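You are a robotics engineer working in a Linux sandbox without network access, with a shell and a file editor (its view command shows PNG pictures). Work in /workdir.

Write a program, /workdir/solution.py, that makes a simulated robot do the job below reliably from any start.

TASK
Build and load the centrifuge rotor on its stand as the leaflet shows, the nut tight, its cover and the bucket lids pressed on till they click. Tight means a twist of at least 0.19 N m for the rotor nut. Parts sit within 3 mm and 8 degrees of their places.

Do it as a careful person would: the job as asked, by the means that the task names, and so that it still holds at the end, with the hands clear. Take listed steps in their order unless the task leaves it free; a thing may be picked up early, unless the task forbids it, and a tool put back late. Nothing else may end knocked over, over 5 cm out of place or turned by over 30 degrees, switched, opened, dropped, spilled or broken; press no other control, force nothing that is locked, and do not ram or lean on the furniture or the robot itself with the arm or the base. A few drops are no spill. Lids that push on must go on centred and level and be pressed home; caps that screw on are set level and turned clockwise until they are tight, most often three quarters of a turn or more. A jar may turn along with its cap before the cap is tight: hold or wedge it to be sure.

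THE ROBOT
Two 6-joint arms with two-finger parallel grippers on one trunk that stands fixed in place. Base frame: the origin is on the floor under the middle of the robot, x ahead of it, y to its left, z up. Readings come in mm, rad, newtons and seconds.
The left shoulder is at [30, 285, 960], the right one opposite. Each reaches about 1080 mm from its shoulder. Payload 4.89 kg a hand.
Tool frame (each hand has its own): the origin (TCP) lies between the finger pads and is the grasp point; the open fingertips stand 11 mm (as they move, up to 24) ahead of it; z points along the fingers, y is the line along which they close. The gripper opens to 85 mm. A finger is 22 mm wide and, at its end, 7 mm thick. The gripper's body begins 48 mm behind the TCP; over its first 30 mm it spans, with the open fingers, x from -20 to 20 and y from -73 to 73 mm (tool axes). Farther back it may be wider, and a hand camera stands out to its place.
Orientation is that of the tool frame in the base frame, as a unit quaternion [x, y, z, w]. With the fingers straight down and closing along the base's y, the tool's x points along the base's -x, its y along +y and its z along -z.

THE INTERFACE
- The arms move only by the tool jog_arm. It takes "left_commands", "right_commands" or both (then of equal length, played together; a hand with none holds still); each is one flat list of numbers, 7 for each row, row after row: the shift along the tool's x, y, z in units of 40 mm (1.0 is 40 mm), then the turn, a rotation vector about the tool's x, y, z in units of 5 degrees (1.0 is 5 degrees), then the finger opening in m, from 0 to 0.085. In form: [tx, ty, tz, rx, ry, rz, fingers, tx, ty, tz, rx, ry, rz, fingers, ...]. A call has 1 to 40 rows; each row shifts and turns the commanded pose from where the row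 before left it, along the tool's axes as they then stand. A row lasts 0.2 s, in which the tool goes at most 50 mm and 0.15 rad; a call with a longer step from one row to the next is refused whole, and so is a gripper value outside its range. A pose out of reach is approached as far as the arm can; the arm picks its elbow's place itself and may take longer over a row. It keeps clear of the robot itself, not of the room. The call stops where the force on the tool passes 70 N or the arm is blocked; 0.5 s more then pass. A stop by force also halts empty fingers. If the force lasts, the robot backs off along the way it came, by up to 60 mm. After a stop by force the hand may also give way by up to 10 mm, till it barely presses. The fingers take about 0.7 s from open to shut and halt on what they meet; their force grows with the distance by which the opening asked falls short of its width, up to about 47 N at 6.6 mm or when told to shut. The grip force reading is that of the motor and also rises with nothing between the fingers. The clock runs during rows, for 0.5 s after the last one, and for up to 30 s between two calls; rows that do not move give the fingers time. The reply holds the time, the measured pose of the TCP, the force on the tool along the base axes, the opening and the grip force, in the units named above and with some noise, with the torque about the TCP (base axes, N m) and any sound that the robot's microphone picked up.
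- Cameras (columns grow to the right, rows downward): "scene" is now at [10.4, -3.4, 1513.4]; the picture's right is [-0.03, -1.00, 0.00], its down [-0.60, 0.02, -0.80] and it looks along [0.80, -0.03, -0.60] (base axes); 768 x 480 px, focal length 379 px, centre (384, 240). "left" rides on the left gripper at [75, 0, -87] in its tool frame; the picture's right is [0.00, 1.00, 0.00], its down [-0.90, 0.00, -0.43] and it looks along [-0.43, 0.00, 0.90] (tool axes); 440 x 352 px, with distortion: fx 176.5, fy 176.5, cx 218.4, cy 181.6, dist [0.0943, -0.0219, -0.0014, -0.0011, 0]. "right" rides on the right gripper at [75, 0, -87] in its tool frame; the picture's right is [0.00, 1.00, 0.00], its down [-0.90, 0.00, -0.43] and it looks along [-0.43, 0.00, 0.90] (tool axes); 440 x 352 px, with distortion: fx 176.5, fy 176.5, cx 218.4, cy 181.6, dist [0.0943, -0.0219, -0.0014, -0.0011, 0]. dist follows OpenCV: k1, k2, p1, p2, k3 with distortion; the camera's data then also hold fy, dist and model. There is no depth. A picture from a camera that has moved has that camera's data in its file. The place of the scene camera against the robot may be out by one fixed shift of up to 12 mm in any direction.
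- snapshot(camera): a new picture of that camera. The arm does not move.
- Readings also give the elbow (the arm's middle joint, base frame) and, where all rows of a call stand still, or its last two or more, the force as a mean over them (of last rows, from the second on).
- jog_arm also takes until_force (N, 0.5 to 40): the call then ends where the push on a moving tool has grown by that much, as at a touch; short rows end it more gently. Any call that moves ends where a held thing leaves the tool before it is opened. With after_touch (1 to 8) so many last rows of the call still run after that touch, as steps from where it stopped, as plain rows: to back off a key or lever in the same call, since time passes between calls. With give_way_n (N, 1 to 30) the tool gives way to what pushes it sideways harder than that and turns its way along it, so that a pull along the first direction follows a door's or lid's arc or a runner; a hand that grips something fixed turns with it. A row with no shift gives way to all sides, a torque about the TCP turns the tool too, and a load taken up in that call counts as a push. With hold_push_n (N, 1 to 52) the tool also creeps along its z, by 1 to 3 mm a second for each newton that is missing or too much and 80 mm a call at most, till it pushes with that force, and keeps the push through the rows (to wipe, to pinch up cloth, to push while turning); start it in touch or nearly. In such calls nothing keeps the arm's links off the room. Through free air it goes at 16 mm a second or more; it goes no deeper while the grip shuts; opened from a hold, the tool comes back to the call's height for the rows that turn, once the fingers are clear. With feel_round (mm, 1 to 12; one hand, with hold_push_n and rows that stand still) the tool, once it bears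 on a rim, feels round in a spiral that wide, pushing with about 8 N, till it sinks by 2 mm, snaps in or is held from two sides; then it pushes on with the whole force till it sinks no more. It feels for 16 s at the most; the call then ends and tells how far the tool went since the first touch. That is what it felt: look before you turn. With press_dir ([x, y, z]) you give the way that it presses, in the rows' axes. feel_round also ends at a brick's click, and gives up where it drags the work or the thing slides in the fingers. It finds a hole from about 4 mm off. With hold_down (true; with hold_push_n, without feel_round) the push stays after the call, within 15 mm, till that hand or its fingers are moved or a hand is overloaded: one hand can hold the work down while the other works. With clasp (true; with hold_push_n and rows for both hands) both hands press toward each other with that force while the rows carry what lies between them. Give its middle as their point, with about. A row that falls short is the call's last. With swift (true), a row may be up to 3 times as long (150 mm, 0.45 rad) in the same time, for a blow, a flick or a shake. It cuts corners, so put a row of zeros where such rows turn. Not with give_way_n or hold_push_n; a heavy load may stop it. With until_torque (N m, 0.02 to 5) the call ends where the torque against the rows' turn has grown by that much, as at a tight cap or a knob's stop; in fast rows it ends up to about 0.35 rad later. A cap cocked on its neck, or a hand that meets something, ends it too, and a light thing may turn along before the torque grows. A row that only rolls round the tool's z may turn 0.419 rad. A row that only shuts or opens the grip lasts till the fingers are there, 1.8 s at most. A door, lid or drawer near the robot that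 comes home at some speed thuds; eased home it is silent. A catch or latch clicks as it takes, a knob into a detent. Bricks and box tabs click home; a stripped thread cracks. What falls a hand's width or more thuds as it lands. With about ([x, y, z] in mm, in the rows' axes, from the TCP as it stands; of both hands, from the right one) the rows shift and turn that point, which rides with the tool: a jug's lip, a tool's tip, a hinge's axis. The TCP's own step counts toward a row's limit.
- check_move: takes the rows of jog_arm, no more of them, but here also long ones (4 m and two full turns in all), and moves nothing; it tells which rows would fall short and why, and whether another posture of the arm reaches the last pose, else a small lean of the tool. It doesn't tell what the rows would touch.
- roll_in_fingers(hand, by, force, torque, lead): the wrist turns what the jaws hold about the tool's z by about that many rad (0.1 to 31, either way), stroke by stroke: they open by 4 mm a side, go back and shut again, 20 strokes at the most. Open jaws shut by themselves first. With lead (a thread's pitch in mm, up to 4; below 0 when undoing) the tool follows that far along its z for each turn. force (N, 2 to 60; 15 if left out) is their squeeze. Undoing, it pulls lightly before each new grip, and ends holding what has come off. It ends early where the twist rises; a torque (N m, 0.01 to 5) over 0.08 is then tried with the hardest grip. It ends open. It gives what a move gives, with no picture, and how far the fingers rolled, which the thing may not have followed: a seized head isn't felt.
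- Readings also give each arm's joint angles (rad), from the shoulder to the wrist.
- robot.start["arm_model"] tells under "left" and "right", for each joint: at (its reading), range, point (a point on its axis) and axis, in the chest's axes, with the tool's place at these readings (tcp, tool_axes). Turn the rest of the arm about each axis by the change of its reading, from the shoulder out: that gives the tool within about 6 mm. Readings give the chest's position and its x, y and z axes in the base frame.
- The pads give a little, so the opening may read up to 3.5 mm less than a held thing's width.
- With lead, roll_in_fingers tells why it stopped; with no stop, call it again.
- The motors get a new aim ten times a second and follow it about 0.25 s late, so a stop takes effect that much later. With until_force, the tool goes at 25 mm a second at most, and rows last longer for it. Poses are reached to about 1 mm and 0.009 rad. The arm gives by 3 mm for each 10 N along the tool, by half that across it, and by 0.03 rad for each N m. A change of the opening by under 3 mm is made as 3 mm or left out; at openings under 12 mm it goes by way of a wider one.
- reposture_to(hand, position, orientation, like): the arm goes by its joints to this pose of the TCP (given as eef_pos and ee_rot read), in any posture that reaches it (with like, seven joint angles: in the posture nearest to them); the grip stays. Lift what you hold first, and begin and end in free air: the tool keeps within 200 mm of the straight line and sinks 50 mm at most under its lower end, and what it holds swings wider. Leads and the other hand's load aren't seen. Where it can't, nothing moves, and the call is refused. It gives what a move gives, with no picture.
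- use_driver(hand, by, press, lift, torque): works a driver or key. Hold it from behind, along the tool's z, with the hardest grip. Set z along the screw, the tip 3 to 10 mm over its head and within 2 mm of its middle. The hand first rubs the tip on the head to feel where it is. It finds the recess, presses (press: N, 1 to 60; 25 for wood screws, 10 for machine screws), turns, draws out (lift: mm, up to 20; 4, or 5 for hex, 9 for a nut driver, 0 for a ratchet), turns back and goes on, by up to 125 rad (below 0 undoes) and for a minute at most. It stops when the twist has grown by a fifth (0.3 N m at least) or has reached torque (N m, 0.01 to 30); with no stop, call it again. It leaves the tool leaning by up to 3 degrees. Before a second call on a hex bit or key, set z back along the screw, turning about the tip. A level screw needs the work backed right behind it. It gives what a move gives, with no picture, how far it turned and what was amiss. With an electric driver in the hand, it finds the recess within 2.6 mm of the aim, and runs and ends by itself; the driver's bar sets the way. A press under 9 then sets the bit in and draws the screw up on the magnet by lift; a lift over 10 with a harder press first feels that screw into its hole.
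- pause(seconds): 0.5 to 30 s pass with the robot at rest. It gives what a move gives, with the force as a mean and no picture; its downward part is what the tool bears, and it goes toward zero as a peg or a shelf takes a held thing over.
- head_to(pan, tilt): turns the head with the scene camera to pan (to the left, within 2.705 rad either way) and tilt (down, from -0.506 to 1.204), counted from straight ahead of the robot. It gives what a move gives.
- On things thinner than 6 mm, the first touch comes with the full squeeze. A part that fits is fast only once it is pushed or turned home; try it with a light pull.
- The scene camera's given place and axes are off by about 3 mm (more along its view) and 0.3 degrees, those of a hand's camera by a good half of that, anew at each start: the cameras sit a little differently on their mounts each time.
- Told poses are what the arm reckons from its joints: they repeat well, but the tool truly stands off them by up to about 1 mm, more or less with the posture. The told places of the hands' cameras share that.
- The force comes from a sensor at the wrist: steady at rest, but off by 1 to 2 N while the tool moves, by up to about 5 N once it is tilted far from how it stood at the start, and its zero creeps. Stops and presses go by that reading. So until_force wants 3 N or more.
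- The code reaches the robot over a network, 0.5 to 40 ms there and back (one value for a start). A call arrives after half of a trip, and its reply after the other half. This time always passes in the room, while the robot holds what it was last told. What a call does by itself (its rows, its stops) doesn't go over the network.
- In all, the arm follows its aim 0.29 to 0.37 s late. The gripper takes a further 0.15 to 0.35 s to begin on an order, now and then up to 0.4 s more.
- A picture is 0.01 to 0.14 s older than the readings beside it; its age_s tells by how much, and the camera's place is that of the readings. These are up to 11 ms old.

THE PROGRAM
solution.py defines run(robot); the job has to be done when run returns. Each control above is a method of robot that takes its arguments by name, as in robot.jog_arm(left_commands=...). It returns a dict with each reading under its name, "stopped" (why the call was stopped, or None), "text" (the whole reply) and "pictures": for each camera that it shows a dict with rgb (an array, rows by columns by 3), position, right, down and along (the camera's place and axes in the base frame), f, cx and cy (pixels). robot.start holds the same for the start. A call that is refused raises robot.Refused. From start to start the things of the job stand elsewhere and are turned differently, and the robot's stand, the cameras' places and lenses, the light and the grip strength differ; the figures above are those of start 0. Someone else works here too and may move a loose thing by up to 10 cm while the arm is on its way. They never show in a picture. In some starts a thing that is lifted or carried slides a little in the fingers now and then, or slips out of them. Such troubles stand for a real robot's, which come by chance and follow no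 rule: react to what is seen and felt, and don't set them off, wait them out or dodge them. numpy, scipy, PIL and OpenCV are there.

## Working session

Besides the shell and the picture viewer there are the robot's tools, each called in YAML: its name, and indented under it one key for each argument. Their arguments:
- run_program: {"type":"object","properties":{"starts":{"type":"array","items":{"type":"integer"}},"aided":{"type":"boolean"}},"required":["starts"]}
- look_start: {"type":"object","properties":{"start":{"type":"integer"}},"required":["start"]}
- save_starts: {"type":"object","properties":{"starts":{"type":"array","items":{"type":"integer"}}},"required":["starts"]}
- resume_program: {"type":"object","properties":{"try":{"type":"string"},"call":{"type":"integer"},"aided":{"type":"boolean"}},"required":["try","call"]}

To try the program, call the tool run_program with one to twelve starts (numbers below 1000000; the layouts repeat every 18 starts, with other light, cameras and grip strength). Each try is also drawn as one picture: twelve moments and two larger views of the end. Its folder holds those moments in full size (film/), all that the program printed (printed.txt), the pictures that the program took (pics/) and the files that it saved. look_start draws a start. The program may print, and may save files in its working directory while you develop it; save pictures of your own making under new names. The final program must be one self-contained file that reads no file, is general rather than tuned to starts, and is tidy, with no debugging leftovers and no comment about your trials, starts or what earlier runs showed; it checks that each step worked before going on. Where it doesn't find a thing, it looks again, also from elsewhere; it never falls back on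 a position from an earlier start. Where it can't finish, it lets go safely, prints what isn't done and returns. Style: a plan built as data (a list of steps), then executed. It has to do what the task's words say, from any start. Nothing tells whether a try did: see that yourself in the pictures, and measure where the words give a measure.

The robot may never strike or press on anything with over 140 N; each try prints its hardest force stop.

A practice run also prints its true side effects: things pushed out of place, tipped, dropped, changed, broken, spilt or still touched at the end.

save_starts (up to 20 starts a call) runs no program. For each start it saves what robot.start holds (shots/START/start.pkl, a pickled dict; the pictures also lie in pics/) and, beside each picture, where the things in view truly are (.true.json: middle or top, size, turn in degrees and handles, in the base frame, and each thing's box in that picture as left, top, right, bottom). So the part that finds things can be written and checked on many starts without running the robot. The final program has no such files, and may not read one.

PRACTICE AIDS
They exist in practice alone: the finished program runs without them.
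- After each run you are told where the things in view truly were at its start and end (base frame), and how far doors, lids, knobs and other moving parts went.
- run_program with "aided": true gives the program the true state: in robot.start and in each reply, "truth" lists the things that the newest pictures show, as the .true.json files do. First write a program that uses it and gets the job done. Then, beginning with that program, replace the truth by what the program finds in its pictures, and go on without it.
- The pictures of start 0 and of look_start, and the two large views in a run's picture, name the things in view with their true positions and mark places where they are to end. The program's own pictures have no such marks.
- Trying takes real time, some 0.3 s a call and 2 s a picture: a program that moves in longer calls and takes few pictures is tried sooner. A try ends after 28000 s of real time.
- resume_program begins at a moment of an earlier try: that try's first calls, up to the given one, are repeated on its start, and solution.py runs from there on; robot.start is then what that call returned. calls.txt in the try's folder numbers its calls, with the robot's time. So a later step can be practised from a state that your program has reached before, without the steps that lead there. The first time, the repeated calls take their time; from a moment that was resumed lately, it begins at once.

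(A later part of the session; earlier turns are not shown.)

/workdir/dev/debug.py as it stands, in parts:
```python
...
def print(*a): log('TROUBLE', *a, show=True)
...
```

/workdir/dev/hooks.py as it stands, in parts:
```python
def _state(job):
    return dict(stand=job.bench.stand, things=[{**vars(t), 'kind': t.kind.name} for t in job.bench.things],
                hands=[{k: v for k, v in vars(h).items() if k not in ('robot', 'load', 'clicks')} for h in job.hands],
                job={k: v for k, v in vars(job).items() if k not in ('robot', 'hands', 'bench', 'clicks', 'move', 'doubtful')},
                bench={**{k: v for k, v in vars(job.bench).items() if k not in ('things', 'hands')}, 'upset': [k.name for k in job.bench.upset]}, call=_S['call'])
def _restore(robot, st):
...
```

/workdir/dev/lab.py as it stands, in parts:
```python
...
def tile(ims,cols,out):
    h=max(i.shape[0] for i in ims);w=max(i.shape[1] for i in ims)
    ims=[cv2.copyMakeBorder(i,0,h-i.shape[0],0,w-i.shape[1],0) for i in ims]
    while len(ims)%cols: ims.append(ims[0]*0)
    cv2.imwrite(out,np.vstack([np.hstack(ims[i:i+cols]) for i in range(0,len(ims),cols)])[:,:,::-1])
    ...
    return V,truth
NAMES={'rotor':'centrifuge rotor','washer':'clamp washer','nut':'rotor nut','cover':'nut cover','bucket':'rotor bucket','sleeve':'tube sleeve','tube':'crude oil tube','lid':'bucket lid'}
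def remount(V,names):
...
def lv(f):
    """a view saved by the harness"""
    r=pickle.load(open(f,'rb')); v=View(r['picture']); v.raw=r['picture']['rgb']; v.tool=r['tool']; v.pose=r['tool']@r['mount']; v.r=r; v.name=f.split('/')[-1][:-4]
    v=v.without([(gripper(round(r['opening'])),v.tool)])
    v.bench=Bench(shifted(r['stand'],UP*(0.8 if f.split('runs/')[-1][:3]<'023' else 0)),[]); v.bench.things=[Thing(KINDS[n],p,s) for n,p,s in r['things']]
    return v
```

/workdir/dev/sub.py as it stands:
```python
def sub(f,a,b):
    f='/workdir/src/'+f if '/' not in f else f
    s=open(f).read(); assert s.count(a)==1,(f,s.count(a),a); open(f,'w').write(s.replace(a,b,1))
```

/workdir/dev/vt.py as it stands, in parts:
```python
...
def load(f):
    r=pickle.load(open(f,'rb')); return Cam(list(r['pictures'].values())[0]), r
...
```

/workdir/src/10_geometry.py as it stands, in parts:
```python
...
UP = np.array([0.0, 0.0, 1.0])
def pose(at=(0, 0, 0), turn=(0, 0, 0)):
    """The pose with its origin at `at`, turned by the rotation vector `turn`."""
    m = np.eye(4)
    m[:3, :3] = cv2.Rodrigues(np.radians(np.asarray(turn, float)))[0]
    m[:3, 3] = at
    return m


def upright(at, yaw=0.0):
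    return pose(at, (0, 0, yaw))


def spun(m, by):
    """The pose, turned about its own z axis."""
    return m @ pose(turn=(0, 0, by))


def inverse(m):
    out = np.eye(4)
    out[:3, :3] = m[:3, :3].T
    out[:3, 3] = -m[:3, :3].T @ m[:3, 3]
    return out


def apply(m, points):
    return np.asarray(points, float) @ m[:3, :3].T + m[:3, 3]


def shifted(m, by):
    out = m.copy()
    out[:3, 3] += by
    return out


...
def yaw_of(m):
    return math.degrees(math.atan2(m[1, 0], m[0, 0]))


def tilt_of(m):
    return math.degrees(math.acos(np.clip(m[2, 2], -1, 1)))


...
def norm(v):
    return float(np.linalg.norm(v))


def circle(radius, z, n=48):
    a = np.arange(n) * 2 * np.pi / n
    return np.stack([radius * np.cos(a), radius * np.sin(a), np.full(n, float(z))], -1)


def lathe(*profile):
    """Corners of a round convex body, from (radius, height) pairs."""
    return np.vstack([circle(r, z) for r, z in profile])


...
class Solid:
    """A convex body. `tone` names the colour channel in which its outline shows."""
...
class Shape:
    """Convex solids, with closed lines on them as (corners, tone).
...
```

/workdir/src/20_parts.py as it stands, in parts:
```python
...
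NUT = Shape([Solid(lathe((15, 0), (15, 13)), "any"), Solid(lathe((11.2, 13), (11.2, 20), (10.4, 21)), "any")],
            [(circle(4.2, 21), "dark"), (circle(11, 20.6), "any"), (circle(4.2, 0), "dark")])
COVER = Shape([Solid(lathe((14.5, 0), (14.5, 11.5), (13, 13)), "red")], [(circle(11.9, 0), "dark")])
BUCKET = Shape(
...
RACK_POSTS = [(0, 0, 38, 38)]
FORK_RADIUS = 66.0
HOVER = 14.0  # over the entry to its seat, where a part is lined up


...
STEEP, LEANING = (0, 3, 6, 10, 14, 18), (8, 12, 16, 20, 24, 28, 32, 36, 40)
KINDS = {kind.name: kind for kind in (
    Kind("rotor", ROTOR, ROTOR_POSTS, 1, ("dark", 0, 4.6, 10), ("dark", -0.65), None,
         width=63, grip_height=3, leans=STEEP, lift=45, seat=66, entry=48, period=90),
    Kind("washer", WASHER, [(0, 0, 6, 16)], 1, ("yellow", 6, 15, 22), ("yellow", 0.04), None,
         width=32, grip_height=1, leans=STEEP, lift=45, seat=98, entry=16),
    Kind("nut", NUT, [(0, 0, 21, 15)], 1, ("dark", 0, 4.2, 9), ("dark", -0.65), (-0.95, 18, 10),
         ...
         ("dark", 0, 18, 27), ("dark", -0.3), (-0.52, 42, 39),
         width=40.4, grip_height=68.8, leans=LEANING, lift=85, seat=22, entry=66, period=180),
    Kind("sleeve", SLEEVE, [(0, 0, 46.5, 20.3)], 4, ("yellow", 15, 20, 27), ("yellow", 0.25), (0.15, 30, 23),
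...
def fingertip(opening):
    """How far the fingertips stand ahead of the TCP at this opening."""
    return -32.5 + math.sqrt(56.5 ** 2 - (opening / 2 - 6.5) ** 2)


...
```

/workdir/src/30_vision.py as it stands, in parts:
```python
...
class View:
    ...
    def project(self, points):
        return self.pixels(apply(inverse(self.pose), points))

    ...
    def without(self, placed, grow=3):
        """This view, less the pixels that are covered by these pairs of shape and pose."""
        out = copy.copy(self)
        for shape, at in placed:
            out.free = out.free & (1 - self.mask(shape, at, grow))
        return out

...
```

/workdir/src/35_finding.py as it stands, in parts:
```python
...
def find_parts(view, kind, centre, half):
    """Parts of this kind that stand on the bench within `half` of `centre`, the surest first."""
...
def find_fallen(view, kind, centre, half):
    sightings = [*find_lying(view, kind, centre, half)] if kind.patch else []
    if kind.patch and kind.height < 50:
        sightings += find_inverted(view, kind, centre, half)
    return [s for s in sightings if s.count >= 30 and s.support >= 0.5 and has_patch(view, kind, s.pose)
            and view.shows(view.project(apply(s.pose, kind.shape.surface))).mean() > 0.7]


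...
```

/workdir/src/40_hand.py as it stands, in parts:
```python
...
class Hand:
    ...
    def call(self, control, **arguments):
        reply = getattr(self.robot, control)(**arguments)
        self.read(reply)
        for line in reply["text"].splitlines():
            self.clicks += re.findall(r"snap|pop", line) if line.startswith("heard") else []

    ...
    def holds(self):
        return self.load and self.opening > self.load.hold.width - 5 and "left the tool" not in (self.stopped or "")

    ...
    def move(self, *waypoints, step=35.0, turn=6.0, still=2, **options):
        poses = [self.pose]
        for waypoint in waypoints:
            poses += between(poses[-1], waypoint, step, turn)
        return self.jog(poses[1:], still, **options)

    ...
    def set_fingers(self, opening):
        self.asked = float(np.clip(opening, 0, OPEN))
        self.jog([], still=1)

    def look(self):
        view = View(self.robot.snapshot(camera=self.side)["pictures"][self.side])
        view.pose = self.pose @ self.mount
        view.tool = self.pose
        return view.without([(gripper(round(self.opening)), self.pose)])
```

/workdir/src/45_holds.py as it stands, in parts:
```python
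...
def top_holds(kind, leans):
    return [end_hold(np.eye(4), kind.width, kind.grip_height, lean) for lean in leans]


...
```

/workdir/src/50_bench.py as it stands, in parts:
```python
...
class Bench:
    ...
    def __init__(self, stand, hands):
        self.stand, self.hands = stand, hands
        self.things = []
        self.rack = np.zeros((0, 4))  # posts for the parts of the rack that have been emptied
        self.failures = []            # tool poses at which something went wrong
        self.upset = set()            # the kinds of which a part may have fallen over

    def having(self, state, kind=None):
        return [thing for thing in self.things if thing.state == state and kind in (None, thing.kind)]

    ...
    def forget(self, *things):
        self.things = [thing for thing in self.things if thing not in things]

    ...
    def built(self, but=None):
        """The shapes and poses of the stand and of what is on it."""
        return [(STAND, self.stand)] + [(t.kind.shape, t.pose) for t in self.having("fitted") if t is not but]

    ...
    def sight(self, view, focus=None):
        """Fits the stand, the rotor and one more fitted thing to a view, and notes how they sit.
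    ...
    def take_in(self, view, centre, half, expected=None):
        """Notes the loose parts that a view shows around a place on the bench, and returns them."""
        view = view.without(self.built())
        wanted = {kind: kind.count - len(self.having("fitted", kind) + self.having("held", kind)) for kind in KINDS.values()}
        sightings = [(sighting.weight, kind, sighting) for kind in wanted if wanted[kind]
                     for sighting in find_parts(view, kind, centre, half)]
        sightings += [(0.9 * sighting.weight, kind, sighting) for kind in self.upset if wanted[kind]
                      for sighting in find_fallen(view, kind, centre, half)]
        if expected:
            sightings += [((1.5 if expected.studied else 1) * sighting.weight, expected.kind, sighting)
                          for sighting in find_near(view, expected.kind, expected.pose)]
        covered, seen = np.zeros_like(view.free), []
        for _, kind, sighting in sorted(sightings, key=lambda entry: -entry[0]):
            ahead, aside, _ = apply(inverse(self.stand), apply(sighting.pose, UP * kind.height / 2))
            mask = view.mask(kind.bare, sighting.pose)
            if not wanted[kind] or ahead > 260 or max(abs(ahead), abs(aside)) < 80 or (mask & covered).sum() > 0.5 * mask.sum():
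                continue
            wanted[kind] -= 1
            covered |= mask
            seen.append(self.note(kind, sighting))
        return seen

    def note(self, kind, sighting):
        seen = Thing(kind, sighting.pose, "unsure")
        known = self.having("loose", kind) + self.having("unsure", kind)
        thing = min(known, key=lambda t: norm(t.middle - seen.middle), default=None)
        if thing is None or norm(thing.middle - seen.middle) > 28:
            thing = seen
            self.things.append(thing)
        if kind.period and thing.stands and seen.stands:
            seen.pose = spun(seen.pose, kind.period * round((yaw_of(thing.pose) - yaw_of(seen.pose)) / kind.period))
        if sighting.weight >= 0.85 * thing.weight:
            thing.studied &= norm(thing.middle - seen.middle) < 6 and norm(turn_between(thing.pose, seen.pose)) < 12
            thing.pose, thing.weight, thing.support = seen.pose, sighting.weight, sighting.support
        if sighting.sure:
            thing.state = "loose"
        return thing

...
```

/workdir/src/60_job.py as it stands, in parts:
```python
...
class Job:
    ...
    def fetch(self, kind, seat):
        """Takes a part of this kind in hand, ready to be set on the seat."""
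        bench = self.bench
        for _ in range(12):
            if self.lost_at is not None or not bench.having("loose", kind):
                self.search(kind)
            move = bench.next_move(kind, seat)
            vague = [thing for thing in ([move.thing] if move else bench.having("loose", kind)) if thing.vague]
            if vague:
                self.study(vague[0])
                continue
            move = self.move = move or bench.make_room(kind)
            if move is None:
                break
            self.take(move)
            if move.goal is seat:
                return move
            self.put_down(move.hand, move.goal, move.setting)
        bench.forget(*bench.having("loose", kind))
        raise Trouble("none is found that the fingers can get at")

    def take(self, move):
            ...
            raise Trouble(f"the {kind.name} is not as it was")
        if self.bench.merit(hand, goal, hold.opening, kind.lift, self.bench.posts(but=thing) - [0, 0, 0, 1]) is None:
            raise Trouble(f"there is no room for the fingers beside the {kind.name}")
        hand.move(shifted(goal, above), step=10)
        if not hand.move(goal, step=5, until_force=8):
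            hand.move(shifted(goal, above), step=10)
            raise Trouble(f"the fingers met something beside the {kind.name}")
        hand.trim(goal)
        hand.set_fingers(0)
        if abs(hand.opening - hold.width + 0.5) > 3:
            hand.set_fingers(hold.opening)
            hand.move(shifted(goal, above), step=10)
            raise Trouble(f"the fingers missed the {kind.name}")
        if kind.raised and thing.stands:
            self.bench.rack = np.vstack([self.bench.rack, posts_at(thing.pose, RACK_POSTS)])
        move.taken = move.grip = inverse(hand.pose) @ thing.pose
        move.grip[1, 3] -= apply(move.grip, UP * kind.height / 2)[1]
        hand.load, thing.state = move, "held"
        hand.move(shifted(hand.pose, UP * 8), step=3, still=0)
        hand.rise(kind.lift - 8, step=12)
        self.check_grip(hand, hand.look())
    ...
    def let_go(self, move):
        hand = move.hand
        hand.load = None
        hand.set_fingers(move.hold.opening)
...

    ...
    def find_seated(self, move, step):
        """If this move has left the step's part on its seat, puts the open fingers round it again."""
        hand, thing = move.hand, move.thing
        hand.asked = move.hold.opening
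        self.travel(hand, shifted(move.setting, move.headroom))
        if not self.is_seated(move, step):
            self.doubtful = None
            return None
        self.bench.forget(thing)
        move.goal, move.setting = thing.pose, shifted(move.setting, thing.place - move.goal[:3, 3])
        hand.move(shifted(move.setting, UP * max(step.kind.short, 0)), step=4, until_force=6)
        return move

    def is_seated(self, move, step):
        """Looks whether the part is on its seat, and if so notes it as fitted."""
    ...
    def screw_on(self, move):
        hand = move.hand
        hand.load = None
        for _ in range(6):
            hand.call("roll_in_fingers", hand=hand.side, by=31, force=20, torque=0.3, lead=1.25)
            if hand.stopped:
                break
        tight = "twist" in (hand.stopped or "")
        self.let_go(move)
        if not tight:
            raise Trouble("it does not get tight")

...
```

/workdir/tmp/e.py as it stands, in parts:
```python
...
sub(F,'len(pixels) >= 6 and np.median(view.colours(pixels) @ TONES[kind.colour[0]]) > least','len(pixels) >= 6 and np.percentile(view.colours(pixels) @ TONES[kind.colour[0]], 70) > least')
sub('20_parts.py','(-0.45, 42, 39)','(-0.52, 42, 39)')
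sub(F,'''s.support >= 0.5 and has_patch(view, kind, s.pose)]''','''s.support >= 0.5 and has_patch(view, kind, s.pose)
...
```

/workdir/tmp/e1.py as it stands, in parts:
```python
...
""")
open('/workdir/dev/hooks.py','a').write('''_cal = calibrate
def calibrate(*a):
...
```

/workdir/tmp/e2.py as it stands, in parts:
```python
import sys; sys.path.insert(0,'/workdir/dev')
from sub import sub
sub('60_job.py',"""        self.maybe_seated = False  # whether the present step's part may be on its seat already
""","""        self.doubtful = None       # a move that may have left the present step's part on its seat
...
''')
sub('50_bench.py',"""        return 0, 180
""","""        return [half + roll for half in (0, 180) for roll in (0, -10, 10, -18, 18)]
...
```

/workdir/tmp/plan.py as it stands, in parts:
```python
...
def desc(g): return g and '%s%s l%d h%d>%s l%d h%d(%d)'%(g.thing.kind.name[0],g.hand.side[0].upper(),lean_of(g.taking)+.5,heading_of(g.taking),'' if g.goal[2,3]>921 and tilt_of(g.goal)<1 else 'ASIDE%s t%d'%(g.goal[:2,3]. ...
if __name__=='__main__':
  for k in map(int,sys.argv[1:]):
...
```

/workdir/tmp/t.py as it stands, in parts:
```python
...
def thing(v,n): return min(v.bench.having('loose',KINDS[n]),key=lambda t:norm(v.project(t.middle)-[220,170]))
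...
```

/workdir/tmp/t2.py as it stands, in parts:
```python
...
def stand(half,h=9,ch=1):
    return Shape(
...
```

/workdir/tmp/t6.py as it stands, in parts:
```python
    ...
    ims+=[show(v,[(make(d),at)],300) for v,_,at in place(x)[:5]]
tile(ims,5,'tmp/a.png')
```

```bash
cd /workdir; awk -F'[][ ]' '$2>=66 && $2<=160' runs/025_start3/log.txt | grep -v 'jog_arm . [0-9]* {} .*| *$\|  look ' | sed "s/array//g; s/('\(sleeve\|lid\|tube\|bucket\|cover\)', [^)]*), *//g; s/ T \[[^]]*\]//; s/  */ /g" | cut -c1-260; ls runs/025_start3/v*.pkl | sed 's/.*v0*//; s/.pkl//' | tr '\n' ' '
```

```text
[66 159s] jog_arm l 17 {} [ 797.1 52. 1056.6] F [0.7 0.1 0.1] o 0.00 | heard: thud stopped in row 12 (left hand): the held thing left the tool; the commanded pose is now the measured one
[66 159s] TROUBLE nut: it has slipped out of the fingers
[67 161s] pause l 0 {'seconds': 1} [ 796.9 52. 1056.7] F [0.6 0.2 0.2] o 0.00 | 
[69 163s] sight [-0.35 -0.73 -0.88] sup 0.38 rotor [0.1] ('nut', ([ -0.8 , 0.73, 104.29]), 'true-est [-111.69 11.9 -104.21] dyaw 0.0 tilt 180')
[71 166s] seen [('nut', [707.9, 63.6], 180, 0.78, 2.7, '[ 0.11 -1.57 -0.77] dyaw 0.0 tilt 180')]
[71 166s] SURVEY [('l', [708.0, 64.0], 180, 0.78, 2.7)] missing False
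[71 166s] choose left nut at [708. 64. 911.] tilt 180: h-10 l36 -> [656. 190. 915.] tilt 90 h-0 l54 merit 24.5
[73 180s] seen [('nut', [707.5, 62.3], 180, 0.62, 2.1, '[ 0.53 -0.35 -0.77] dyaw 0.0 tilt 180')]
[73 180s] studied loose [707. 62. 911.] 180 0.62 true-est [ 0.53 -0.35 -0.77] dyaw 0.0 tilt 180
[73 180s] choose left nut at [707. 62. 911.] tilt 180: h-10 l36 -> [656. 190. 915.] tilt 90 h-0 l54 merit 22.9
[75 193s] seen [('nut', [712.1, 60.0], 180, 0.56, 1.5, '[-4.11 2. -0.77] dyaw 0.0 tilt 180')]
[77 198s] jog_arm l 11 {'until_force': 8} [703.3 61.4 928.7] F [-1.2 0.4 -1.8] o 46.50 | 
[82 205s] jog_arm l 6 {} [703.3 61.4 973. ] F [-1.3 0.4 -2.4] o 0.00 | stopped in row 6 (left hand): the held thing left the tool; the commanded pose is now the measured one
[82 205s] TROUBLE nut: it has slipped out of the fingers
[83 207s] pause l 0 {'seconds': 1} [703.3 61.4 973. ] F [-1.1 0.4 -2.2] o 0.00 | 
[85 211s] seen [('nut', [836.0, 395.8], 90, 0.55, 1.3, '[-139.03 -313.85 -1.31] dyaw 0.0 tilt 90')]
[87 218s] seen [('nut', [1075.0, 70.1], 0, 0.51, 1.1, '[-377.96 11.89 3.2 ] dyaw 0.0 tilt 90')]
[89 224s] seen [('nut', [1069.9, 77.1], 0, 0.68, 2.0, '[-372.95 4.88 3.21] dyaw 0.0 tilt 90')]
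[91 229s] seen [('nut', [698.2, 80.0], 0, 0.57, 2.0, '[-1.23 2.02 3.21] dyaw 0.0 tilt 90')]
[94 242s] seen [('nut', [1071.4, -15.5], 90, 0.73, 2.5, '[-374.43 97.48 -1.31] dyaw 0.0 tilt 90'), ('cover', [662.2, -24.2], 0, 1.0, 6.1, '[-1.2 0.2 -0.72] dyaw 0.0 tilt 0')]
[94 242s] SURVEY [('u', [836.0, 396.0], 90, 0.55, 1.3), ('u', [1070.0, 77.0], 0, 0.68, 2.0), ('u', [698.0, 80.0], 0, 0.57, 2.0), ('l', [1071.0, -15.0], 90, 0.73, 2.5)] missing False
[94 242s] choose None
[96 249s] seen [('nut', [1070.0, -15.9], 90, 0.7, 2.6, '[-373.03 97.85 -1.32] dyaw 0.0 tilt 90')]
[98 253s] seen [('nut', [1071.0, -15.6], 90, 0.66, 2.3, '[-373.96 97.63 -1.32] dyaw 0.0 tilt 90')]
[98 253s] studied loose [1071. -16. 915.] 90 0.66 true-est [-373.96 97.63 -1.32] dyaw 0.0 tilt 90
[98 253s] choose None
[98 253s] choose ROOM None
[98 253s] TROUBLE nut: none is found that the fingers can get at
[100 260s] seen [('nut', [1070.7, -15.0], 90, 0.73, 2.5, '[-373.71 97.01 -1.31] dyaw 0.0 tilt 90'), ('cover', [662.2, -24.2], 0, 1.0, 6.1, '[-1.2 0.2 -0.72] dyaw 0.0 tilt 0')]
[100 260s] SURVEY [('l', [1071.0, -15.0], 90, 0.73, 2.5)] missing False
[100 260s] choose None
[102 267s] seen [('nut', [1068.0, -16.1], 90, 0.71, 2.8, '[-370.97 98.05 -1.31] dyaw 0.0 tilt 90')]
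[102 267s] studied loose [1068. -16. 915.] 90 0.71 true-est [-370.97 98.05 -1.31] dyaw 0.0 tilt 90
[102 267s] choose None
[102 267s] choose ROOM None
[102 267s] TROUBLE nut: none is found that the fingers can get at
[104 274s] seen [('nut', [1072.1, -14.7], 90, 0.75, 2.7, '[-375.11 96.73 -1.3 ] dyaw 0.0 tilt 90'), ('cover', [662.2, -24.2], 0, 1.0, 6.1, '[-1.2 0.2 -0.72] dyaw 0.0 tilt 0')]
[104 274s] SURVEY [('l', [1072.0, -15.0], 90, 0.75, 2.7)] missing False
[104 274s] choose None
[106 281s] seen [('nut', [1057.0, -40.4], 0, 0.51, 1.5, '[-359.99 122.36 3.2 ] dyaw 0.0 tilt 90')]
[106 281s] TROUBLE nut: the nut is not where it was
[108 288s] seen [('nut', [1071.4, -15.2], 90, 0.77, 2.8, '[-374.44 97.18 -1.31] dyaw 0.0 tilt 90'), ('cover', [662.2, -24.2], 0, 1.0, 6.1, '[-1.2 0.2 -0.72] dyaw 0.0 tilt 0')]
[108 288s] SURVEY [('l', [1071.0, -15.0], 90, 0.77, 2.8)] missing False
[108 288s] choose None
[110 295s] seen [('nut', [1074.0, -13.3], 90, 0.62, 2.1, '[-376.96 95.28 -1.31] dyaw 0.0 tilt 90')]
[110 295s] studied loose [1074. -13. 915.] 90 0.62 true-est [-376.96 95.28 -1.31] dyaw 0.0 tilt 90
[110 295s] choose None
[110 295s] choose ROOM None
[110 295s] TROUBLE nut: none is found that the fingers can get at
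[112 302s] seen [('nut', [1068.4, -16.6], 90, 0.7, 2.4, '[-371.42 98.62 -1.3 ] dyaw 0.0 tilt 90'), ('cover', [662.2, -24.2], 0, 1.0, 6.1, '[-1.2 0.2 -0.72] dyaw 0.0 tilt 0')]
[114 308s] seen [('nut', [1074.4, -57.7], 90, 0.87, 2.8, '[-377.39 139.68 -1.3 ] dyaw 0.0 tilt 90')]
[114 308s] SURVEY [('u', [1068.0, -17.0], 90, 0.7, 2.4), ('l', [1074.0, -58.0], 90, 0.87, 2.8)] missing False
[114 308s] choose None
[116 314s] seen [('nut', [1078.1, -53.5], 90, 0.62, 2.1, '[-381.08 135.51 -1.28] dyaw 0.0 tilt 90')]
[118 318s] seen [('nut', [1075.1, -17.5], 90, 0.83, 3.4, '[-378.1 99.48 -1.25] dyaw 0.0 tilt 90')]
[118 318s] TROUBLE nut: the nut is not where it was
[118 318s] choose None
[120 323s] seen [('nut', [1069.9, -15.2], 90, 0.74, 2.9, '[-372.94 97.19 -1.29] dyaw 0.0 tilt 90')]
[122 327s] seen [('nut', [1070.6, -16.0], 90, 0.7, 2.6, '[-373.61 97.95 -1.29] dyaw 0.0 tilt 90')]
[122 327s] studied loose [1071. -16. 915.] 90 0.70 true-est [-373.61 97.95 -1.29] dyaw 0.0 tilt 90
[122 327s] choose None
[122 327s] choose ROOM None
[122 327s] TROUBLE nut: none is found that the fingers can get at
[124 334s] seen [('nut', [697.1, 80.7], 90, 0.74, 2.6, '[-0.12 1.28 -1.3 ] dyaw 0.0 tilt 90'), ('cover', [662.2, -24.2], 0, 1.0, 6.1, '[-1.2 0.2 -0.72] dyaw 0.0 tilt 0')]
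[124 334s] SURVEY [('l', [697.0, 81.0], 90, 0.74, 2.6)] missing False
[124 334s] choose right nut at [697. 81. 915.] tilt 90: h-20 l20 -> [638. 77. 915.] tilt 90 h45 l20 merit 29.7
[126 343s] seen [('nut', [692.3, 78.8], 90, 0.59, 2.0, '[ 4.72 3.21 -1.3 ] dyaw 0.0 tilt 90')]
[128 347s] seen [('nut', [697.2, 81.1], 90, 0.63, 2.6, '[-0.16 0.94 -1.23] dyaw 0.0 tilt 90')]
[130 353s] seen [('nut', [701.7, 82.5], 90, 0.65, 2.5, '[-4.66 -0.55 -1.28] dyaw 0.0 tilt 90')]
[130 353s] studied loose [702. 83. 915.] 90 0.65 true-est [-4.66 -0.55 -1.28] dyaw 0.0 tilt 90
[130 353s] choose left nut at [702. 83. 915.] tilt 90: h-60 l39 -> [645. 190. 900.] tilt 0 h-0 l52 merit 19.3
[133 371s] seen [('nut', [661.5, -26.3], 0, 0.55, 1.8, '[ 35.47 108.26 3.07] dyaw 0.0 tilt 90')]
[133 371s] TROUBLE nut: the nut is not where it was
[135 377s] seen [('cover', [662.0, -24.0], 0, 0.99, 5.8, '[-0.96 0.03 -0.28] dyaw 0.0 tilt 0')]
[137 384s] seen [('nut', [1070.2, 76.5], 0, 0.59, 1.5, '[-373.24 5.5 3.21] dyaw 0.0 tilt 90'), ('cover', [759.9, -135.6], 0, 0.5, 0.8, '[-98.91 111.57 -0.84] dyaw 0.0 tilt 0')]
[139 389s] seen [('nut', [1075.1, 68.9], 0, 0.56, 1.4, '[-378.13 13.06 3.19] dyaw 0.0 tilt 90')]
[142 403s] seen [('nut', [694.4, 83.2], 90, 0.83, 3.1, '[ 2.65 -1.16 -1.31] dyaw 0.0 tilt 90'), ('cover', [662.0, -24.0], 0, 0.99, 5.8, '[-0.96 0.03 -0.28] dyaw 0.0 tilt 0')]
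[142 403s] SURVEY [('u', [1075.0, 69.0], 0, 0.56, 1.4), ('l', [694.0, 83.0], 90, 0.83, 3.1)] missing False
[142 403s] choose left nut at [694. 83. 915.] tilt 90: h-33 l44 -> [645. 190. 900.] tilt 0 h-20 l46 merit 24.2
[144 412s] seen [('nut', [694.5, 86.9], 180, 0.54, 1.4, '[ 2.46 -4.91 3.22] dyaw 0.0 tilt 90')]
[146 416s] seen [('nut', [694.7, 78.9], 90, 0.56, 1.9, '[ 2.3 3.12 -1.27] dyaw 0.0 tilt 90')]
[149 432s] seen [('nut', [697.2, 81.1], 90, 0.64, 2.5, '[-0.18 0.91 -1.27] dyaw 0.0 tilt 90')]
[149 432s] studied loose [697. 81. 915.] 90 0.64 true-est [-0.18 0.91 -1.27] dyaw 0.0 tilt 90
[149 432s] choose left nut at [697. 81. 915.] tilt 90: h-63 l33 -> [638. 92. 915.] tilt 90 h-45 l32 merit 25.9
[151 440s] seen [('nut', [696.6, 83.0], 90, 0.78, 3.8, '[ 0.37 -1.01 -1.27] dyaw 0.0 tilt 90')]
[153 445s] jog_arm l 12 {'until_force': 8} [693.8 96.2 931. ] F [ 0.3 -0.4 -0.1] o 46.50 | 
[158 451s] grip [-1.17 0.04 0.22] tilt 0.1 sup 0.83 52 true-est [ 0.17 -0.99 -1.05] dyaw 0.0 tilt 90
[160 457s] jog_arm l 9 {'until_force': 5} [636. 93.9 931.4] F [-0.1 0.3 0.5] o 27.60 | stopped in row 9 (left hand): the force on the tool changed by as much as was asked
59 65 69 71 73 75 85 87 89 91 94 96 98 100 102 104 106 108 110 112 114 116 118 120 122 124 126 128 130 133 135 137 139 142 144 146 149 151 158 165 167 173 180 186 188 197 
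```

```bash
cd /workdir && cat > tmp/n1.py <<'EOF'
import sys,time; sys.path.insert(0,'dev')
from lab import *
ims=[]
for c in (59,71,73,75,91,124,126,128,130,133,142,144,146,149,151,165,167,173):
    v=lv('runs/025_start3/v%04d.pkl'%c)
    t=[t for t in v.r['truth'] if t['name']=='rotor nut']
    if not t: continue
    t=t[0]; px=v.project(np.array(t['centre'],float)); d=norm(v.eye-t['centre'])
    half=176*32/d; size=260; sc=-size/2/half
    M=np.array([[sc,0,size/2-px[0]*sc],[0,sc,size/2-px[1]*sc]])
    im=cv2.warpAffine(np.ascontiguousarray(v.raw),M,(size,size),flags=cv2.INTER_CUBIC)
    cv2.putText(im,'%d d%d t%s y%s'%(c,d,t['tilt'],t['yaw']),(4,14),0,0.45,(255,255,0),1); ims.append(im)
    if c in (71,124): print(t)
tile(ims,6,'tmp/a.png')
EOF
python3 tmp/n1.py
```

```text
{'name': 'rotor nut', 'centre': [708.0, 62.0, 910.0], 'size': [30.0, 30.0, 21.0], 'yaw': -136.0, 'tilt': 180, 'foot_top_z': [900.0, 921.0]}
{'name': 'rotor nut', 'centre': [697.0, 82.0, 914.0], 'size': [30.0, 30.0, 21.0], 'yaw': -150.0, 'tilt': 90, 'foot_top_z': [894.0, 933.0]}
```

View /workdir/tmp/a.png

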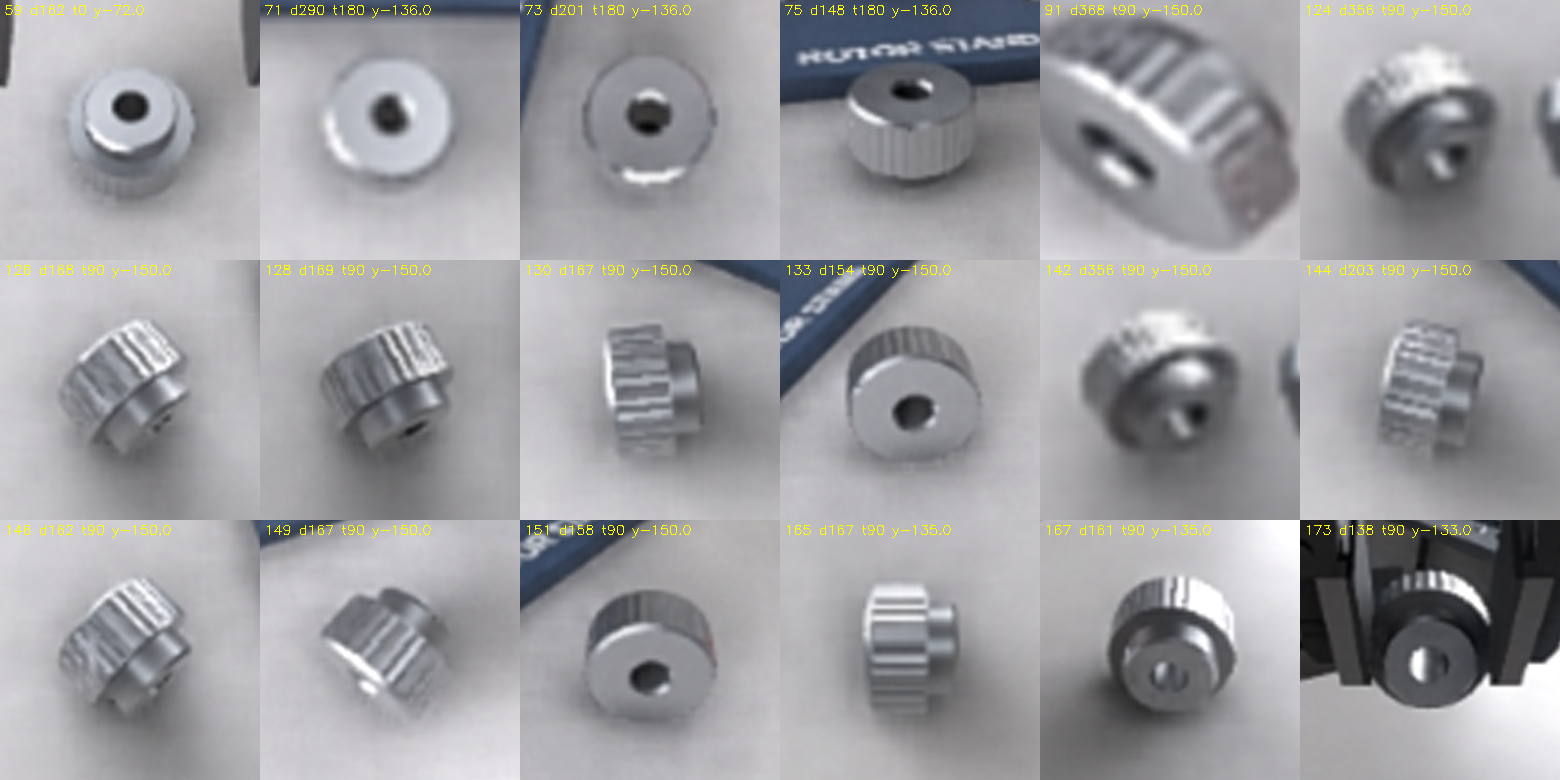

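```bash
cd /workdir && cat > tmp/n2.py <<'EOF'
import sys,time,dataclasses; sys.path.insert(0,'dev')
import lab
from lab import *
V={c:lv('runs/025_start3/v%04d.pkl'%c) for c in (59,71,73,75,91,124,126,128,130,133,142,144,146,149,151,165,167)}
def test(shape,label,**kw):
    kind=dataclasses.replace(KINDS['nut'],shape=shape,**kw); out=[]
    for c,v in V.items():
        t=[t for t in v.r['truth'] if t['name']=='rotor nut'][0]; ctr=np.array([*t['centre'][:2],899.8])
        w=v.without(v.bench.built())
        S=[(s.weight,s) for s in find_parts(w,kind,ctr,40)]+[(0.9*s.weight,s) for s in find_fallen(w,kind,ctr,40)]
        S.sort(key=lambda e:-e[0])
        if not S: out.append('%d:none'%c); continue
        s=S[0][1]; m=apply(s.pose,UP*10.5)
        out.append('%d:t%d/%d e%.1f y%d s%.2f w%.1f'%(c,round(tilt_of(s.pose)),t['tilt'],norm(m[:2]-ctr[:2]),math.degrees(math.atan2(*s.pose[1::-1,2])) if t['tilt']==90 else 0,s.support,s.weight))
    print(label,' | '.join(out),flush=True)
if __name__=='__main__':
    sol=[Solid(lathe((15, 0), (15, 13)), "any"), Solid(lathe((11.2, 13), (11.2, 20), (10.4, 21)), "any")]
    base=[(circle(4.2, 21), "dark"), (circle(11, 20.6), "any"), (circle(4.2, 0), "dark")]
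    if sys.argv[1]=='0':
        test(Shape(sol,base),'base')
        test(Shape(sol,base+[(circle(14.6,0),'any'),(circle(14.8,13),'any')]),'rims')
    else:
        test(Shape(sol,base+[(circle(14.6,0),'any'),(circle(14.8,13),'any'),(circle(11.4,13.1),'any')]),'rims+')
        test(Shape(sol,base+[(circle(4.2, 21), "dark"),(circle(4.2, 0), "dark"),(circle(14.6,0),'any'),(circle(14.8,13),'any')]),'rims holes')
EOF
python3 tmp/n2.py 0 > tmp/o1.txt & python3 tmp/n2.py 1 > tmp/o2.txt; wait; cat tmp/o1.txt tmp/o2.txt
```

```text
base 59:t0/0 e0.1 y0 s0.73 w3.8 | 71:t180/180 e1.5 y0 s0.80 w2.8 | 73:t180/180 e0.6 y0 s0.62 w2.1 | 75:t180/180 e0.8 y0 s0.64 w2.1 | 91:t90/90 e2.2 y-58 s0.90 w4.7 | 124:t180/90 e2.1 y0 s0.90 w3.5 | 126:t0/90 e1.0 y0 s0.53 w1.8 | 128:t90/90 e3.7 y123 s0.71 w3.1 | 130:t90/90 e4.8 y120 s0.65 w2.4 | 133:t90/90 e0.7 y-61 s0.77 w3.7 | 142:t180/90 e2.6 y0 s0.85 w3.2 | 144:t90/90 e4.3 y120 s0.55 w1.4 | 146:t90/90 e3.0 y-11 s0.53 w1.5 | 149:t90/90 e1.0 y-5 s0.56 w1.8 | 151:t90/90 e0.6 y-63 s0.77 w3.7 | 165:t90/90 e2.8 y140 s0.78 w3.5 | 167:t90/90 e4.8 y164 s0.64 w2.6
rims 59:t0/0 e0.2 y0 s0.76 w5.0 | 71:t180/180 e1.6 y0 s0.76 w3.7 | 73:t0/180 e3.6 y0 s0.60 w2.9 | 75:t180/180 e0.3 y0 s0.69 w3.3 | 91:t90/90 e2.1 y-62 s0.82 w5.3 | 124:t180/90 e2.4 y0 s0.81 w4.0 | 126:t180/90 e2.0 y0 s0.57 w2.6 | 128:t90/90 e0.7 y-54 s0.70 w3.9 | 130:t90/90 e1.9 y-60 s0.80 w4.4 | 133:t90/90 e7.3 y114 s0.54 w2.4 | 142:t180/90 e2.7 y0 s0.79 w3.8 | 144:t90/90 e4.4 y-58 s0.62 w2.5 | 146:t90/90 e1.0 y-55 s0.56 w2.3 | 149:t90/90 e1.3 y-62 s0.66 w3.5 | 151:t90/90 e0.7 y-64 s0.78 w5.3 | 165:t90/90 e0.7 y-43 s0.71 w3.4 | 167:t90/90 e0.8 y-44 s0.79 w5.5
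rims+ 59:t0/0 e0.2 y0 s0.78 w5.5 | 71:t180/180 e1.6 y0 s0.76 w3.7 | 73:t180/180 e0.8 y0 s0.62 w2.9 | 75:t180/180 e0.3 y0 s0.69 w3.3 | 91:t90/90 e2.1 y-62 s0.82 w5.3 | 124:t180/90 e2.4 y0 s0.81 w4.0 | 126:t90/90 e0.8 y-54 s0.58 w2.6 | 128:t90/90 e0.7 y-54 s0.71 w4.2 | 130:t90/90 e1.7 y-59 s0.80 w4.7 | 133:t90/90 e0.7 y-65 s0.78 w5.3 | 142:t180/90 e2.7 y0 s0.79 w3.8 | 144:t90/90 e1.9 y-60 s0.72 w3.5 | 146:t90/90 e0.8 y-54 s0.63 w3.2 | 149:t90/90 e1.3 y-62 s0.66 w3.5 | 151:t90/90 e0.7 y-64 s0.78 w5.3 | 165:t90/90 e0.8 y-43 s0.70 w3.5 | 167:t90/90 e1.6 y-45 s0.73 w5.0
rims holes 59:t0/0 e0.2 y0 s0.77 w5.3 | 71:t180/180 e1.6 y0 s0.78 w4.1 | 73:t180/180 e0.6 y0 s0.64 w3.3 | 75:t180/180 e0.3 y0 s0.69 w3.3 | 91:t90/90 e2.1 y-62 s0.83 w5.6 | 124:t180/90 e2.3 y0 s0.80 w4.1 | 126:t180/90 e2.0 y0 s0.55 w2.5 | 128:t90/90 e0.8 y-54 s0.68 w3.8 | 130:t90/90 e0.7 y-66 s0.56 w2.0 | 133:t90/90 e0.5 y-62 s0.77 w5.5 | 142:t180/90 e2.6 y0 s0.78 w3.9 | 144:t180/90 e5.4 y0 s0.54 w2.2 | 146:t90/90 e2.8 y-10 s0.59 w2.5 | 149:t90/90 e1.3 y-62 s0.67 w3.6 | 151:t90/90 e0.7 y-64 s0.79 w5.7 | 165:t90/90 e0.7 y-43 s0.71 w3.4 | 167:t90/90 e0.8 y-43 s0.78 w5.6
```

```bash
cd /workdir && grep -h "roll_in_fingers" runs/024_start{2,9,10,11}/log.txt runs/025*/log.txt | sed "s/{.*}//; s/ T \[[^]]*\]//" | cut -c1-330; grep -h -A3 "lowered" runs/024_start9/log.txt | sed -n 9,13p | cut -c1-200;  grep -h "sight.*('nut" runs/02[45]*/log.txt | cut -c1-200
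```

```text
[75 236s]     roll_in_fingers l 0  [ 819.2   51.  1035.9] F [-0.6 -0.4 -0.1] o 44.00 | fingers rolled: 18.151 strokes: 7
[76 301s]     roll_in_fingers l 0  [ 820.7   50.2 1032.9] F [-0.6 -0.4  0.1] o 41.90 | fingers rolled: 15.708 strokes: 6
[77 339s]     roll_in_fingers l 0  [ 819.9   49.9 1032.1] F [-0.7 -0.4  0.2] o 42.50 | fingers rolled: 4.154 strokes: 4 stopped: the twist at the wrist rose to the torque asked for
[85 272s]     roll_in_fingers l 0  [ 820.1   49.8 1034.7] F [-0.3 -0.6 -0.3] o 42.00 | fingers rolled: 18.151 strokes: 7
[86 335s]     roll_in_fingers l 0  [ 819.4   49.7 1032.3] F [-0.6 -0.3 -0.3] o 42.00 | fingers rolled: 15.708 strokes: 6
[87 373s]     roll_in_fingers l 0  [ 819.8   49.9 1030.8] F [-0.7  0.2 -0.5] o 42.00 | fingers rolled: 5.603 strokes: 4 stopped: the twist at the wrist rose to the torque asked for
[74 236s]     roll_in_fingers l 0  [ 819.9   49.8 1034.4] F [0.  1.2 0.2] o 42.00 | fingers rolled: 18.151 strokes: 7
[75 302s]     roll_in_fingers l 0  [ 819.5   50.5 1031.5] F [-0.5  0.   0. ] o 42.00 | fingers rolled: 15.708 strokes: 6
[76 338s]     roll_in_fingers l 0  [ 820.2   50.3 1030.5] F [0.4 0.7 0.4] o 42.00 | fingers rolled: 3.508 strokes: 4 stopped: the twist at the wrist rose to the torque asked for
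[75 229s]     roll_in_fingers l 0  [ 820.4   49.7 1034.5] F [-0.9 -0.7 -0.3] o 44.00 | fingers rolled: 18.151 strokes: 7
[76 293s]     roll_in_fingers l 0  [ 819.5   50.6 1032.4] F [-1.4 -0.3  0.9] o 42.00 | fingers rolled: 15.708 strokes: 6
[77 327s]     roll_in_fingers l 0  [ 820.2   50.  1031.8] F [-1.3  0.3 -0.3] o 42.00 | fingers rolled: 3.543 strokes: 4 stopped: the twist at the wrist rose to the torque asked for
[192 610s]     roll_in_fingers l 0  [ 820.3   50.1 1034.1] F [0.4 0.5 0.6] o 41.90 | fingers rolled: 18.151 strokes: 7
[193 677s]     roll_in_fingers l 0  [ 819.1   50.1 1032.1] F [ 0.8 -0.1  0.3] o 41.90 | fingers rolled: 15.708 strokes: 6
[194 713s]     roll_in_fingers l 0  [ 819.9   50.  1031.4] F [0.9 0.1 0.6] o 41.90 | fingers rolled: 3.491 strokes: 4 stopped: the twist at the wrist rose to the torque asked for
[63 145s]   look left
--
[84 208s]  lowered True 10.06
[85 272s]     roll_in_fingers l 0 {'hand': 'left', 'by': 31, 'force': 20, 'torque': 0.3, 'lead': 1.25} [ 820.1   49.8 1034.7] F [-0.3 -0.6 -0.3] T [ 0.08 -0.04 -0.02] o 42.00 | fingers rolled: 18.151 
[86 335s]     roll_in_fingers l 0 {'hand': 'left', 'by': 31, 'force': 20, 'torque': 0.3, 'lead': 1.25} [ 819.4   49.7 1032.3] F [-0.6 -0.3 -0.3] T [ 0.04 -0.09 -0.01] o 42.00 | fingers rolled: 15.708 
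[79 342s]  sight [-0.79  0.01 -0.91] sup 0.66 rotor [-0.3] ('nut', array([  0.91,   0.07, 104.29]), 'true-est [-1.18  0.    1.75] dyaw 0.0 tilt 0')
[80 330s]  sight [-0.23 -0.18 -0.93] sup 0.61 rotor [-0.2] ('nut', array([  0.61,   0.54, 104.31]), 'true-est [-1.47 -0.01  0.59] dyaw 0.0 tilt 0')
[80 343s]  sight [-0.25 -0.27 -0.13] sup 0.78 rotor [-0.0] ('nut', array([  0.97,   0.55, 104.34]), 'true-est [-1.27 -0.37 -0.04] dyaw 0.0 tilt 0')
[81 334s]  sight [-0.8  -0.1  -0.52] sup 0.72 rotor [-1.3] ('nut', array([  0.52,   0.05, 104.3 ]), 'true-est [-0.84  0.71  1.22] dyaw 0.0 tilt 0')
[90 376s]  sight [-0.39 -1.14 -0.35] sup 0.51 rotor [-0.0] ('nut', array([  0.29,   0.61, 104.32]), 'true-est [-0.6   0.46  0.94] dyaw 0.0 tilt 0')
[69 163s]  sight [-0.35 -0.73 -0.88] sup 0.38 rotor [0.1] ('nut', array([ -0.8 ,   0.73, 104.29]), 'true-est [-111.69   11.9  -104.21] dyaw 0.0 tilt 180')
[197 716s]  sight [-0.09 -0.32 -1.04] sup 0.67 rotor [0.1] ('nut', array([  0.14,   0.16, 104.27]), 'true-est [-0.89  0.07  0.97] dyaw 0.0 tilt 0')
```

```bash
cd /workdir && cat > tmp/e3.py <<'EOF'
import sys; sys.path.insert(0,'/workdir/dev')
from sub import sub
sub('20_parts.py',"""            [(circle(4.2, 21), "dark"), (circle(11, 20.6), "any"), (circle(4.2, 0), "dark")])
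""","""            [(circle(4.2, 21), "dark"), (circle(4.2, 0), "dark")]
            + [(circle(*rim), "any") for rim in ((11, 20.6), (11.4, 13.1), (14.8, 13), (14.6, 0))])
""")
sub('50_bench.py',"""            ahead, aside, _ = apply(inverse(self.stand), apply(sighting.pose, UP * kind.height / 2))
            mask = view.mask(kind.bare, sighting.pose)
            if not wanted[kind] or ahead > 260 or max(abs(ahead), abs(aside)) < 80 or (mask & covered).sum() > 0.5 * mask.sum():
                continue
            wanted[kind] -= 1
            covered |= mask
            seen.append(self.note(kind, sighting))
        return seen
""","""            mask = view.mask(kind.bare, sighting.pose)
            if wanted[kind] and self.in_the_open(apply(sighting.pose, UP * kind.height / 2)) \\
                    and (mask & covered).sum() <= 0.5 * mask.sum():
                wanted[kind] -= 1
                covered |= mask
                seen.append(self.note(kind, sighting))
        return seen

    def in_the_open(self, place):
        \"\"\"Whether a place is off the stand and short of the leaflet, whose drawings look like parts.\"\"\"
        ahead, aside, _ = apply(inverse(self.stand), place)
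        return ahead < (215 if abs(aside) < 350 else 260) and max(abs(ahead), abs(aside)) > 80
""")
sub('50_bench.py',"""        if sighting.sure:
            thing.state = "loose\"""","""        if sighting.sure and not any(t.kind is kind and norm(t.middle - seen.middle) < 28 for t in self.given_up):
            thing.state = "loose\"""")
sub('50_bench.py',"""        self.upset = set() ""","""        self.given_up = []            # things that could not be got at, and may not be parts at all
        self.upset = set() """)
sub('60_job.py',"""        bench.forget(*bench.having("loose", kind))
""","""        bench.given_up += bench.having("loose", kind)
        bench.forget(*bench.having("loose", kind))
""")
sub('60_job.py',"""        hand.set_fingers(0)
        if abs(hand.opening - hold.width + 0.5) > 3:
            hand.set_fingers(hold.opening)
            hand.move(shifted(goal, above), step=10)
""","""        if not hand.close_on(hold):
            hand.move(shifted(goal, above), step=10)
""")
sub('40_hand.py',"""    def look(self):
""","""    def close_on(self, hold):
        \"\"\"Shuts the fingers, and opens them again unless they meet something of the right width.\"\"\"
        self.set_fingers(0)
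        if abs(self.opening - hold.width + 0.5) > 3:
            self.set_fingers(hold.opening)
        return not self.asked

    def look(self):
""")
sub('60_job.py',"""        if not self.is_seated(move, step):
            self.doubtful = None
            return None
        self.bench.forget(thing)
        move.goal, move.setting = thing.pose, shifted(move.setting, thing.place - move.goal[:3, 3])
        hand.move(shifted(move.setting, UP * max(step.kind.short, 0)), step=4, until_force=6)
        return move
""","""        if self.is_seated(move, step):
            self.bench.forget(thing)
            goal = spun(thing.pose, yaw_of(move.setting @ move.grip) - yaw_of(thing.pose))
            hand.move(shifted(goal @ move.hold.tool, UP * max(step.kind.short, 0)), step=4, until_force=6)
            if hand.close_on(move.hold):
                move.goal, move.grip = goal, inverse(move.hold.tool)
                return move
        self.doubtful = None
        return None
""")
sub('60_job.py',"""        for _ in range(6):
            hand.call("roll_in_fingers", hand=hand.side, by=31, force=20, torque=0.3, lead=1.25)
            if hand.stopped:
                break
        tight = "twist" in (hand.stopped or "")
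        self.let_go(move)
""","""        for _ in range(8):
            hand.call("roll_in_fingers", hand=hand.side, by=31, force=20, torque=0.3, lead=PITCH)
            down = apply(hand.pose, move.grip[:3, 3])[2] - move.goal[2, 3] < 4
            tight = down and "twist" in (hand.stopped or "")
            if tight:
                break
            if hand.stopped and not down:
                hand.call("roll_in_fingers", hand=hand.side, by=-3, force=30, lead=-PITCH)
        self.let_go(move)
""")
sub('20_parts.py',"""FORK_RADIUS = 66.0
""","""FORK_RADIUS = 66.0
PITCH = 1.25  # of the spindle's thread
""")
sub('/workdir/dev/hooks.py',"'upset': [k.name for k in job.bench.upset]}","'upset': [k.name for k in job.bench.upset], 'given_up': []}")
EOF
python3 tmp/e3.py; cat > tmp/n3.py <<'EOF'
import sys,time,dataclasses; sys.path.insert(0,'dev')
from lab import *
for f in ('024_start2/v0079','024_start9/v0090','024_start10/v0079','024_start11/v0080','024_start8/v0080','025_start3/v0069','025_start3/v0197'):
    try: v=lv('runs/%s.pkl'%f)
    except Exception as e: print(f,'x'); continue
    B=v.bench; t=B.having('fitted',KINDS['nut'])[0]
    print(f,B.sight(v,t),t.place-B.stand[:3,3])
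EOF
python3 tmp/n3.py
```

```text
024_start2/v0079 x
024_start9/v0090 (array([-0.39, -1.14, -0.38]), 0.5595238095238095) [  0.23   0.24 104.28]
024_start10/v0079 (array([-0.79,  0.02, -0.87]), 0.7298850574712644) [  0.75   0.18 104.32]
024_start11/v0080 (array([-0.23, -0.18, -0.9 ]), 0.7041420118343196) [  0.52   0.45 104.34]
024_start8/v0080 x
025_start3/v0069 (array([-0.35, -0.73, -0.89]), 0.3333333333333333) [ -0.84   0.77 104.28]
025_start3/v0197 (array([-0.09, -0.32, -1.05]), 0.7633136094674556) [  0.26  -0.05 104.27]
```

```bash
cd /workdir && cat > tmp/e4.py <<'EOF'
import sys; sys.path.insert(0,'/workdir/dev')
from sub import sub
sub('60_job.py',"""            goal = spun(thing.pose, yaw_of(move.setting @ move.grip) - yaw_of(thing.pose))
""","""            goal = upright(thing.place, yaw_of(move.setting @ inverse(move.hold.tool)))
""")
sub('40_hand.py',"self.opening > self.load.hold.width - 5 and","self.opening > self.load.hold.width / 2 and")
sub('20_parts.py',"width=40.4, grip_height=68.8, leans=LEANING, lift=85, seat=22, entry=66, period=180)","width=44.8, grip_height=61.5, leans=LEANING, lift=85, seat=22, entry=66, period=180, short=6.5, enough=10.5)")
EOF
python3 tmp/e4.py; python3 tmp/plan.py 2 3 8 | cut -c1-400; grep -h "lowered" runs/024_start{2,8,9,10,11}/log.txt | awk '{printf "%s ", $5} NR%20==0{print ""}'; python3 - <<'EOF'
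import sys; sys.path.insert(0,'/workdir/dev')
from lab import *
k=KINDS['bucket']
for lean in (8,12,20,28,36):
    h=top_holds(k,[lean])[0]; tips=apply(h.tool,[(x,0,fingertip(h.width)) for x in (-11,11)]); print(lean,tips[:,[0,2]].round(1).tolist())
EOF
```

```text
Still running in the background as job /tmp/bash_jobs.1000/79fb6a5a397a (pid 6005).
```

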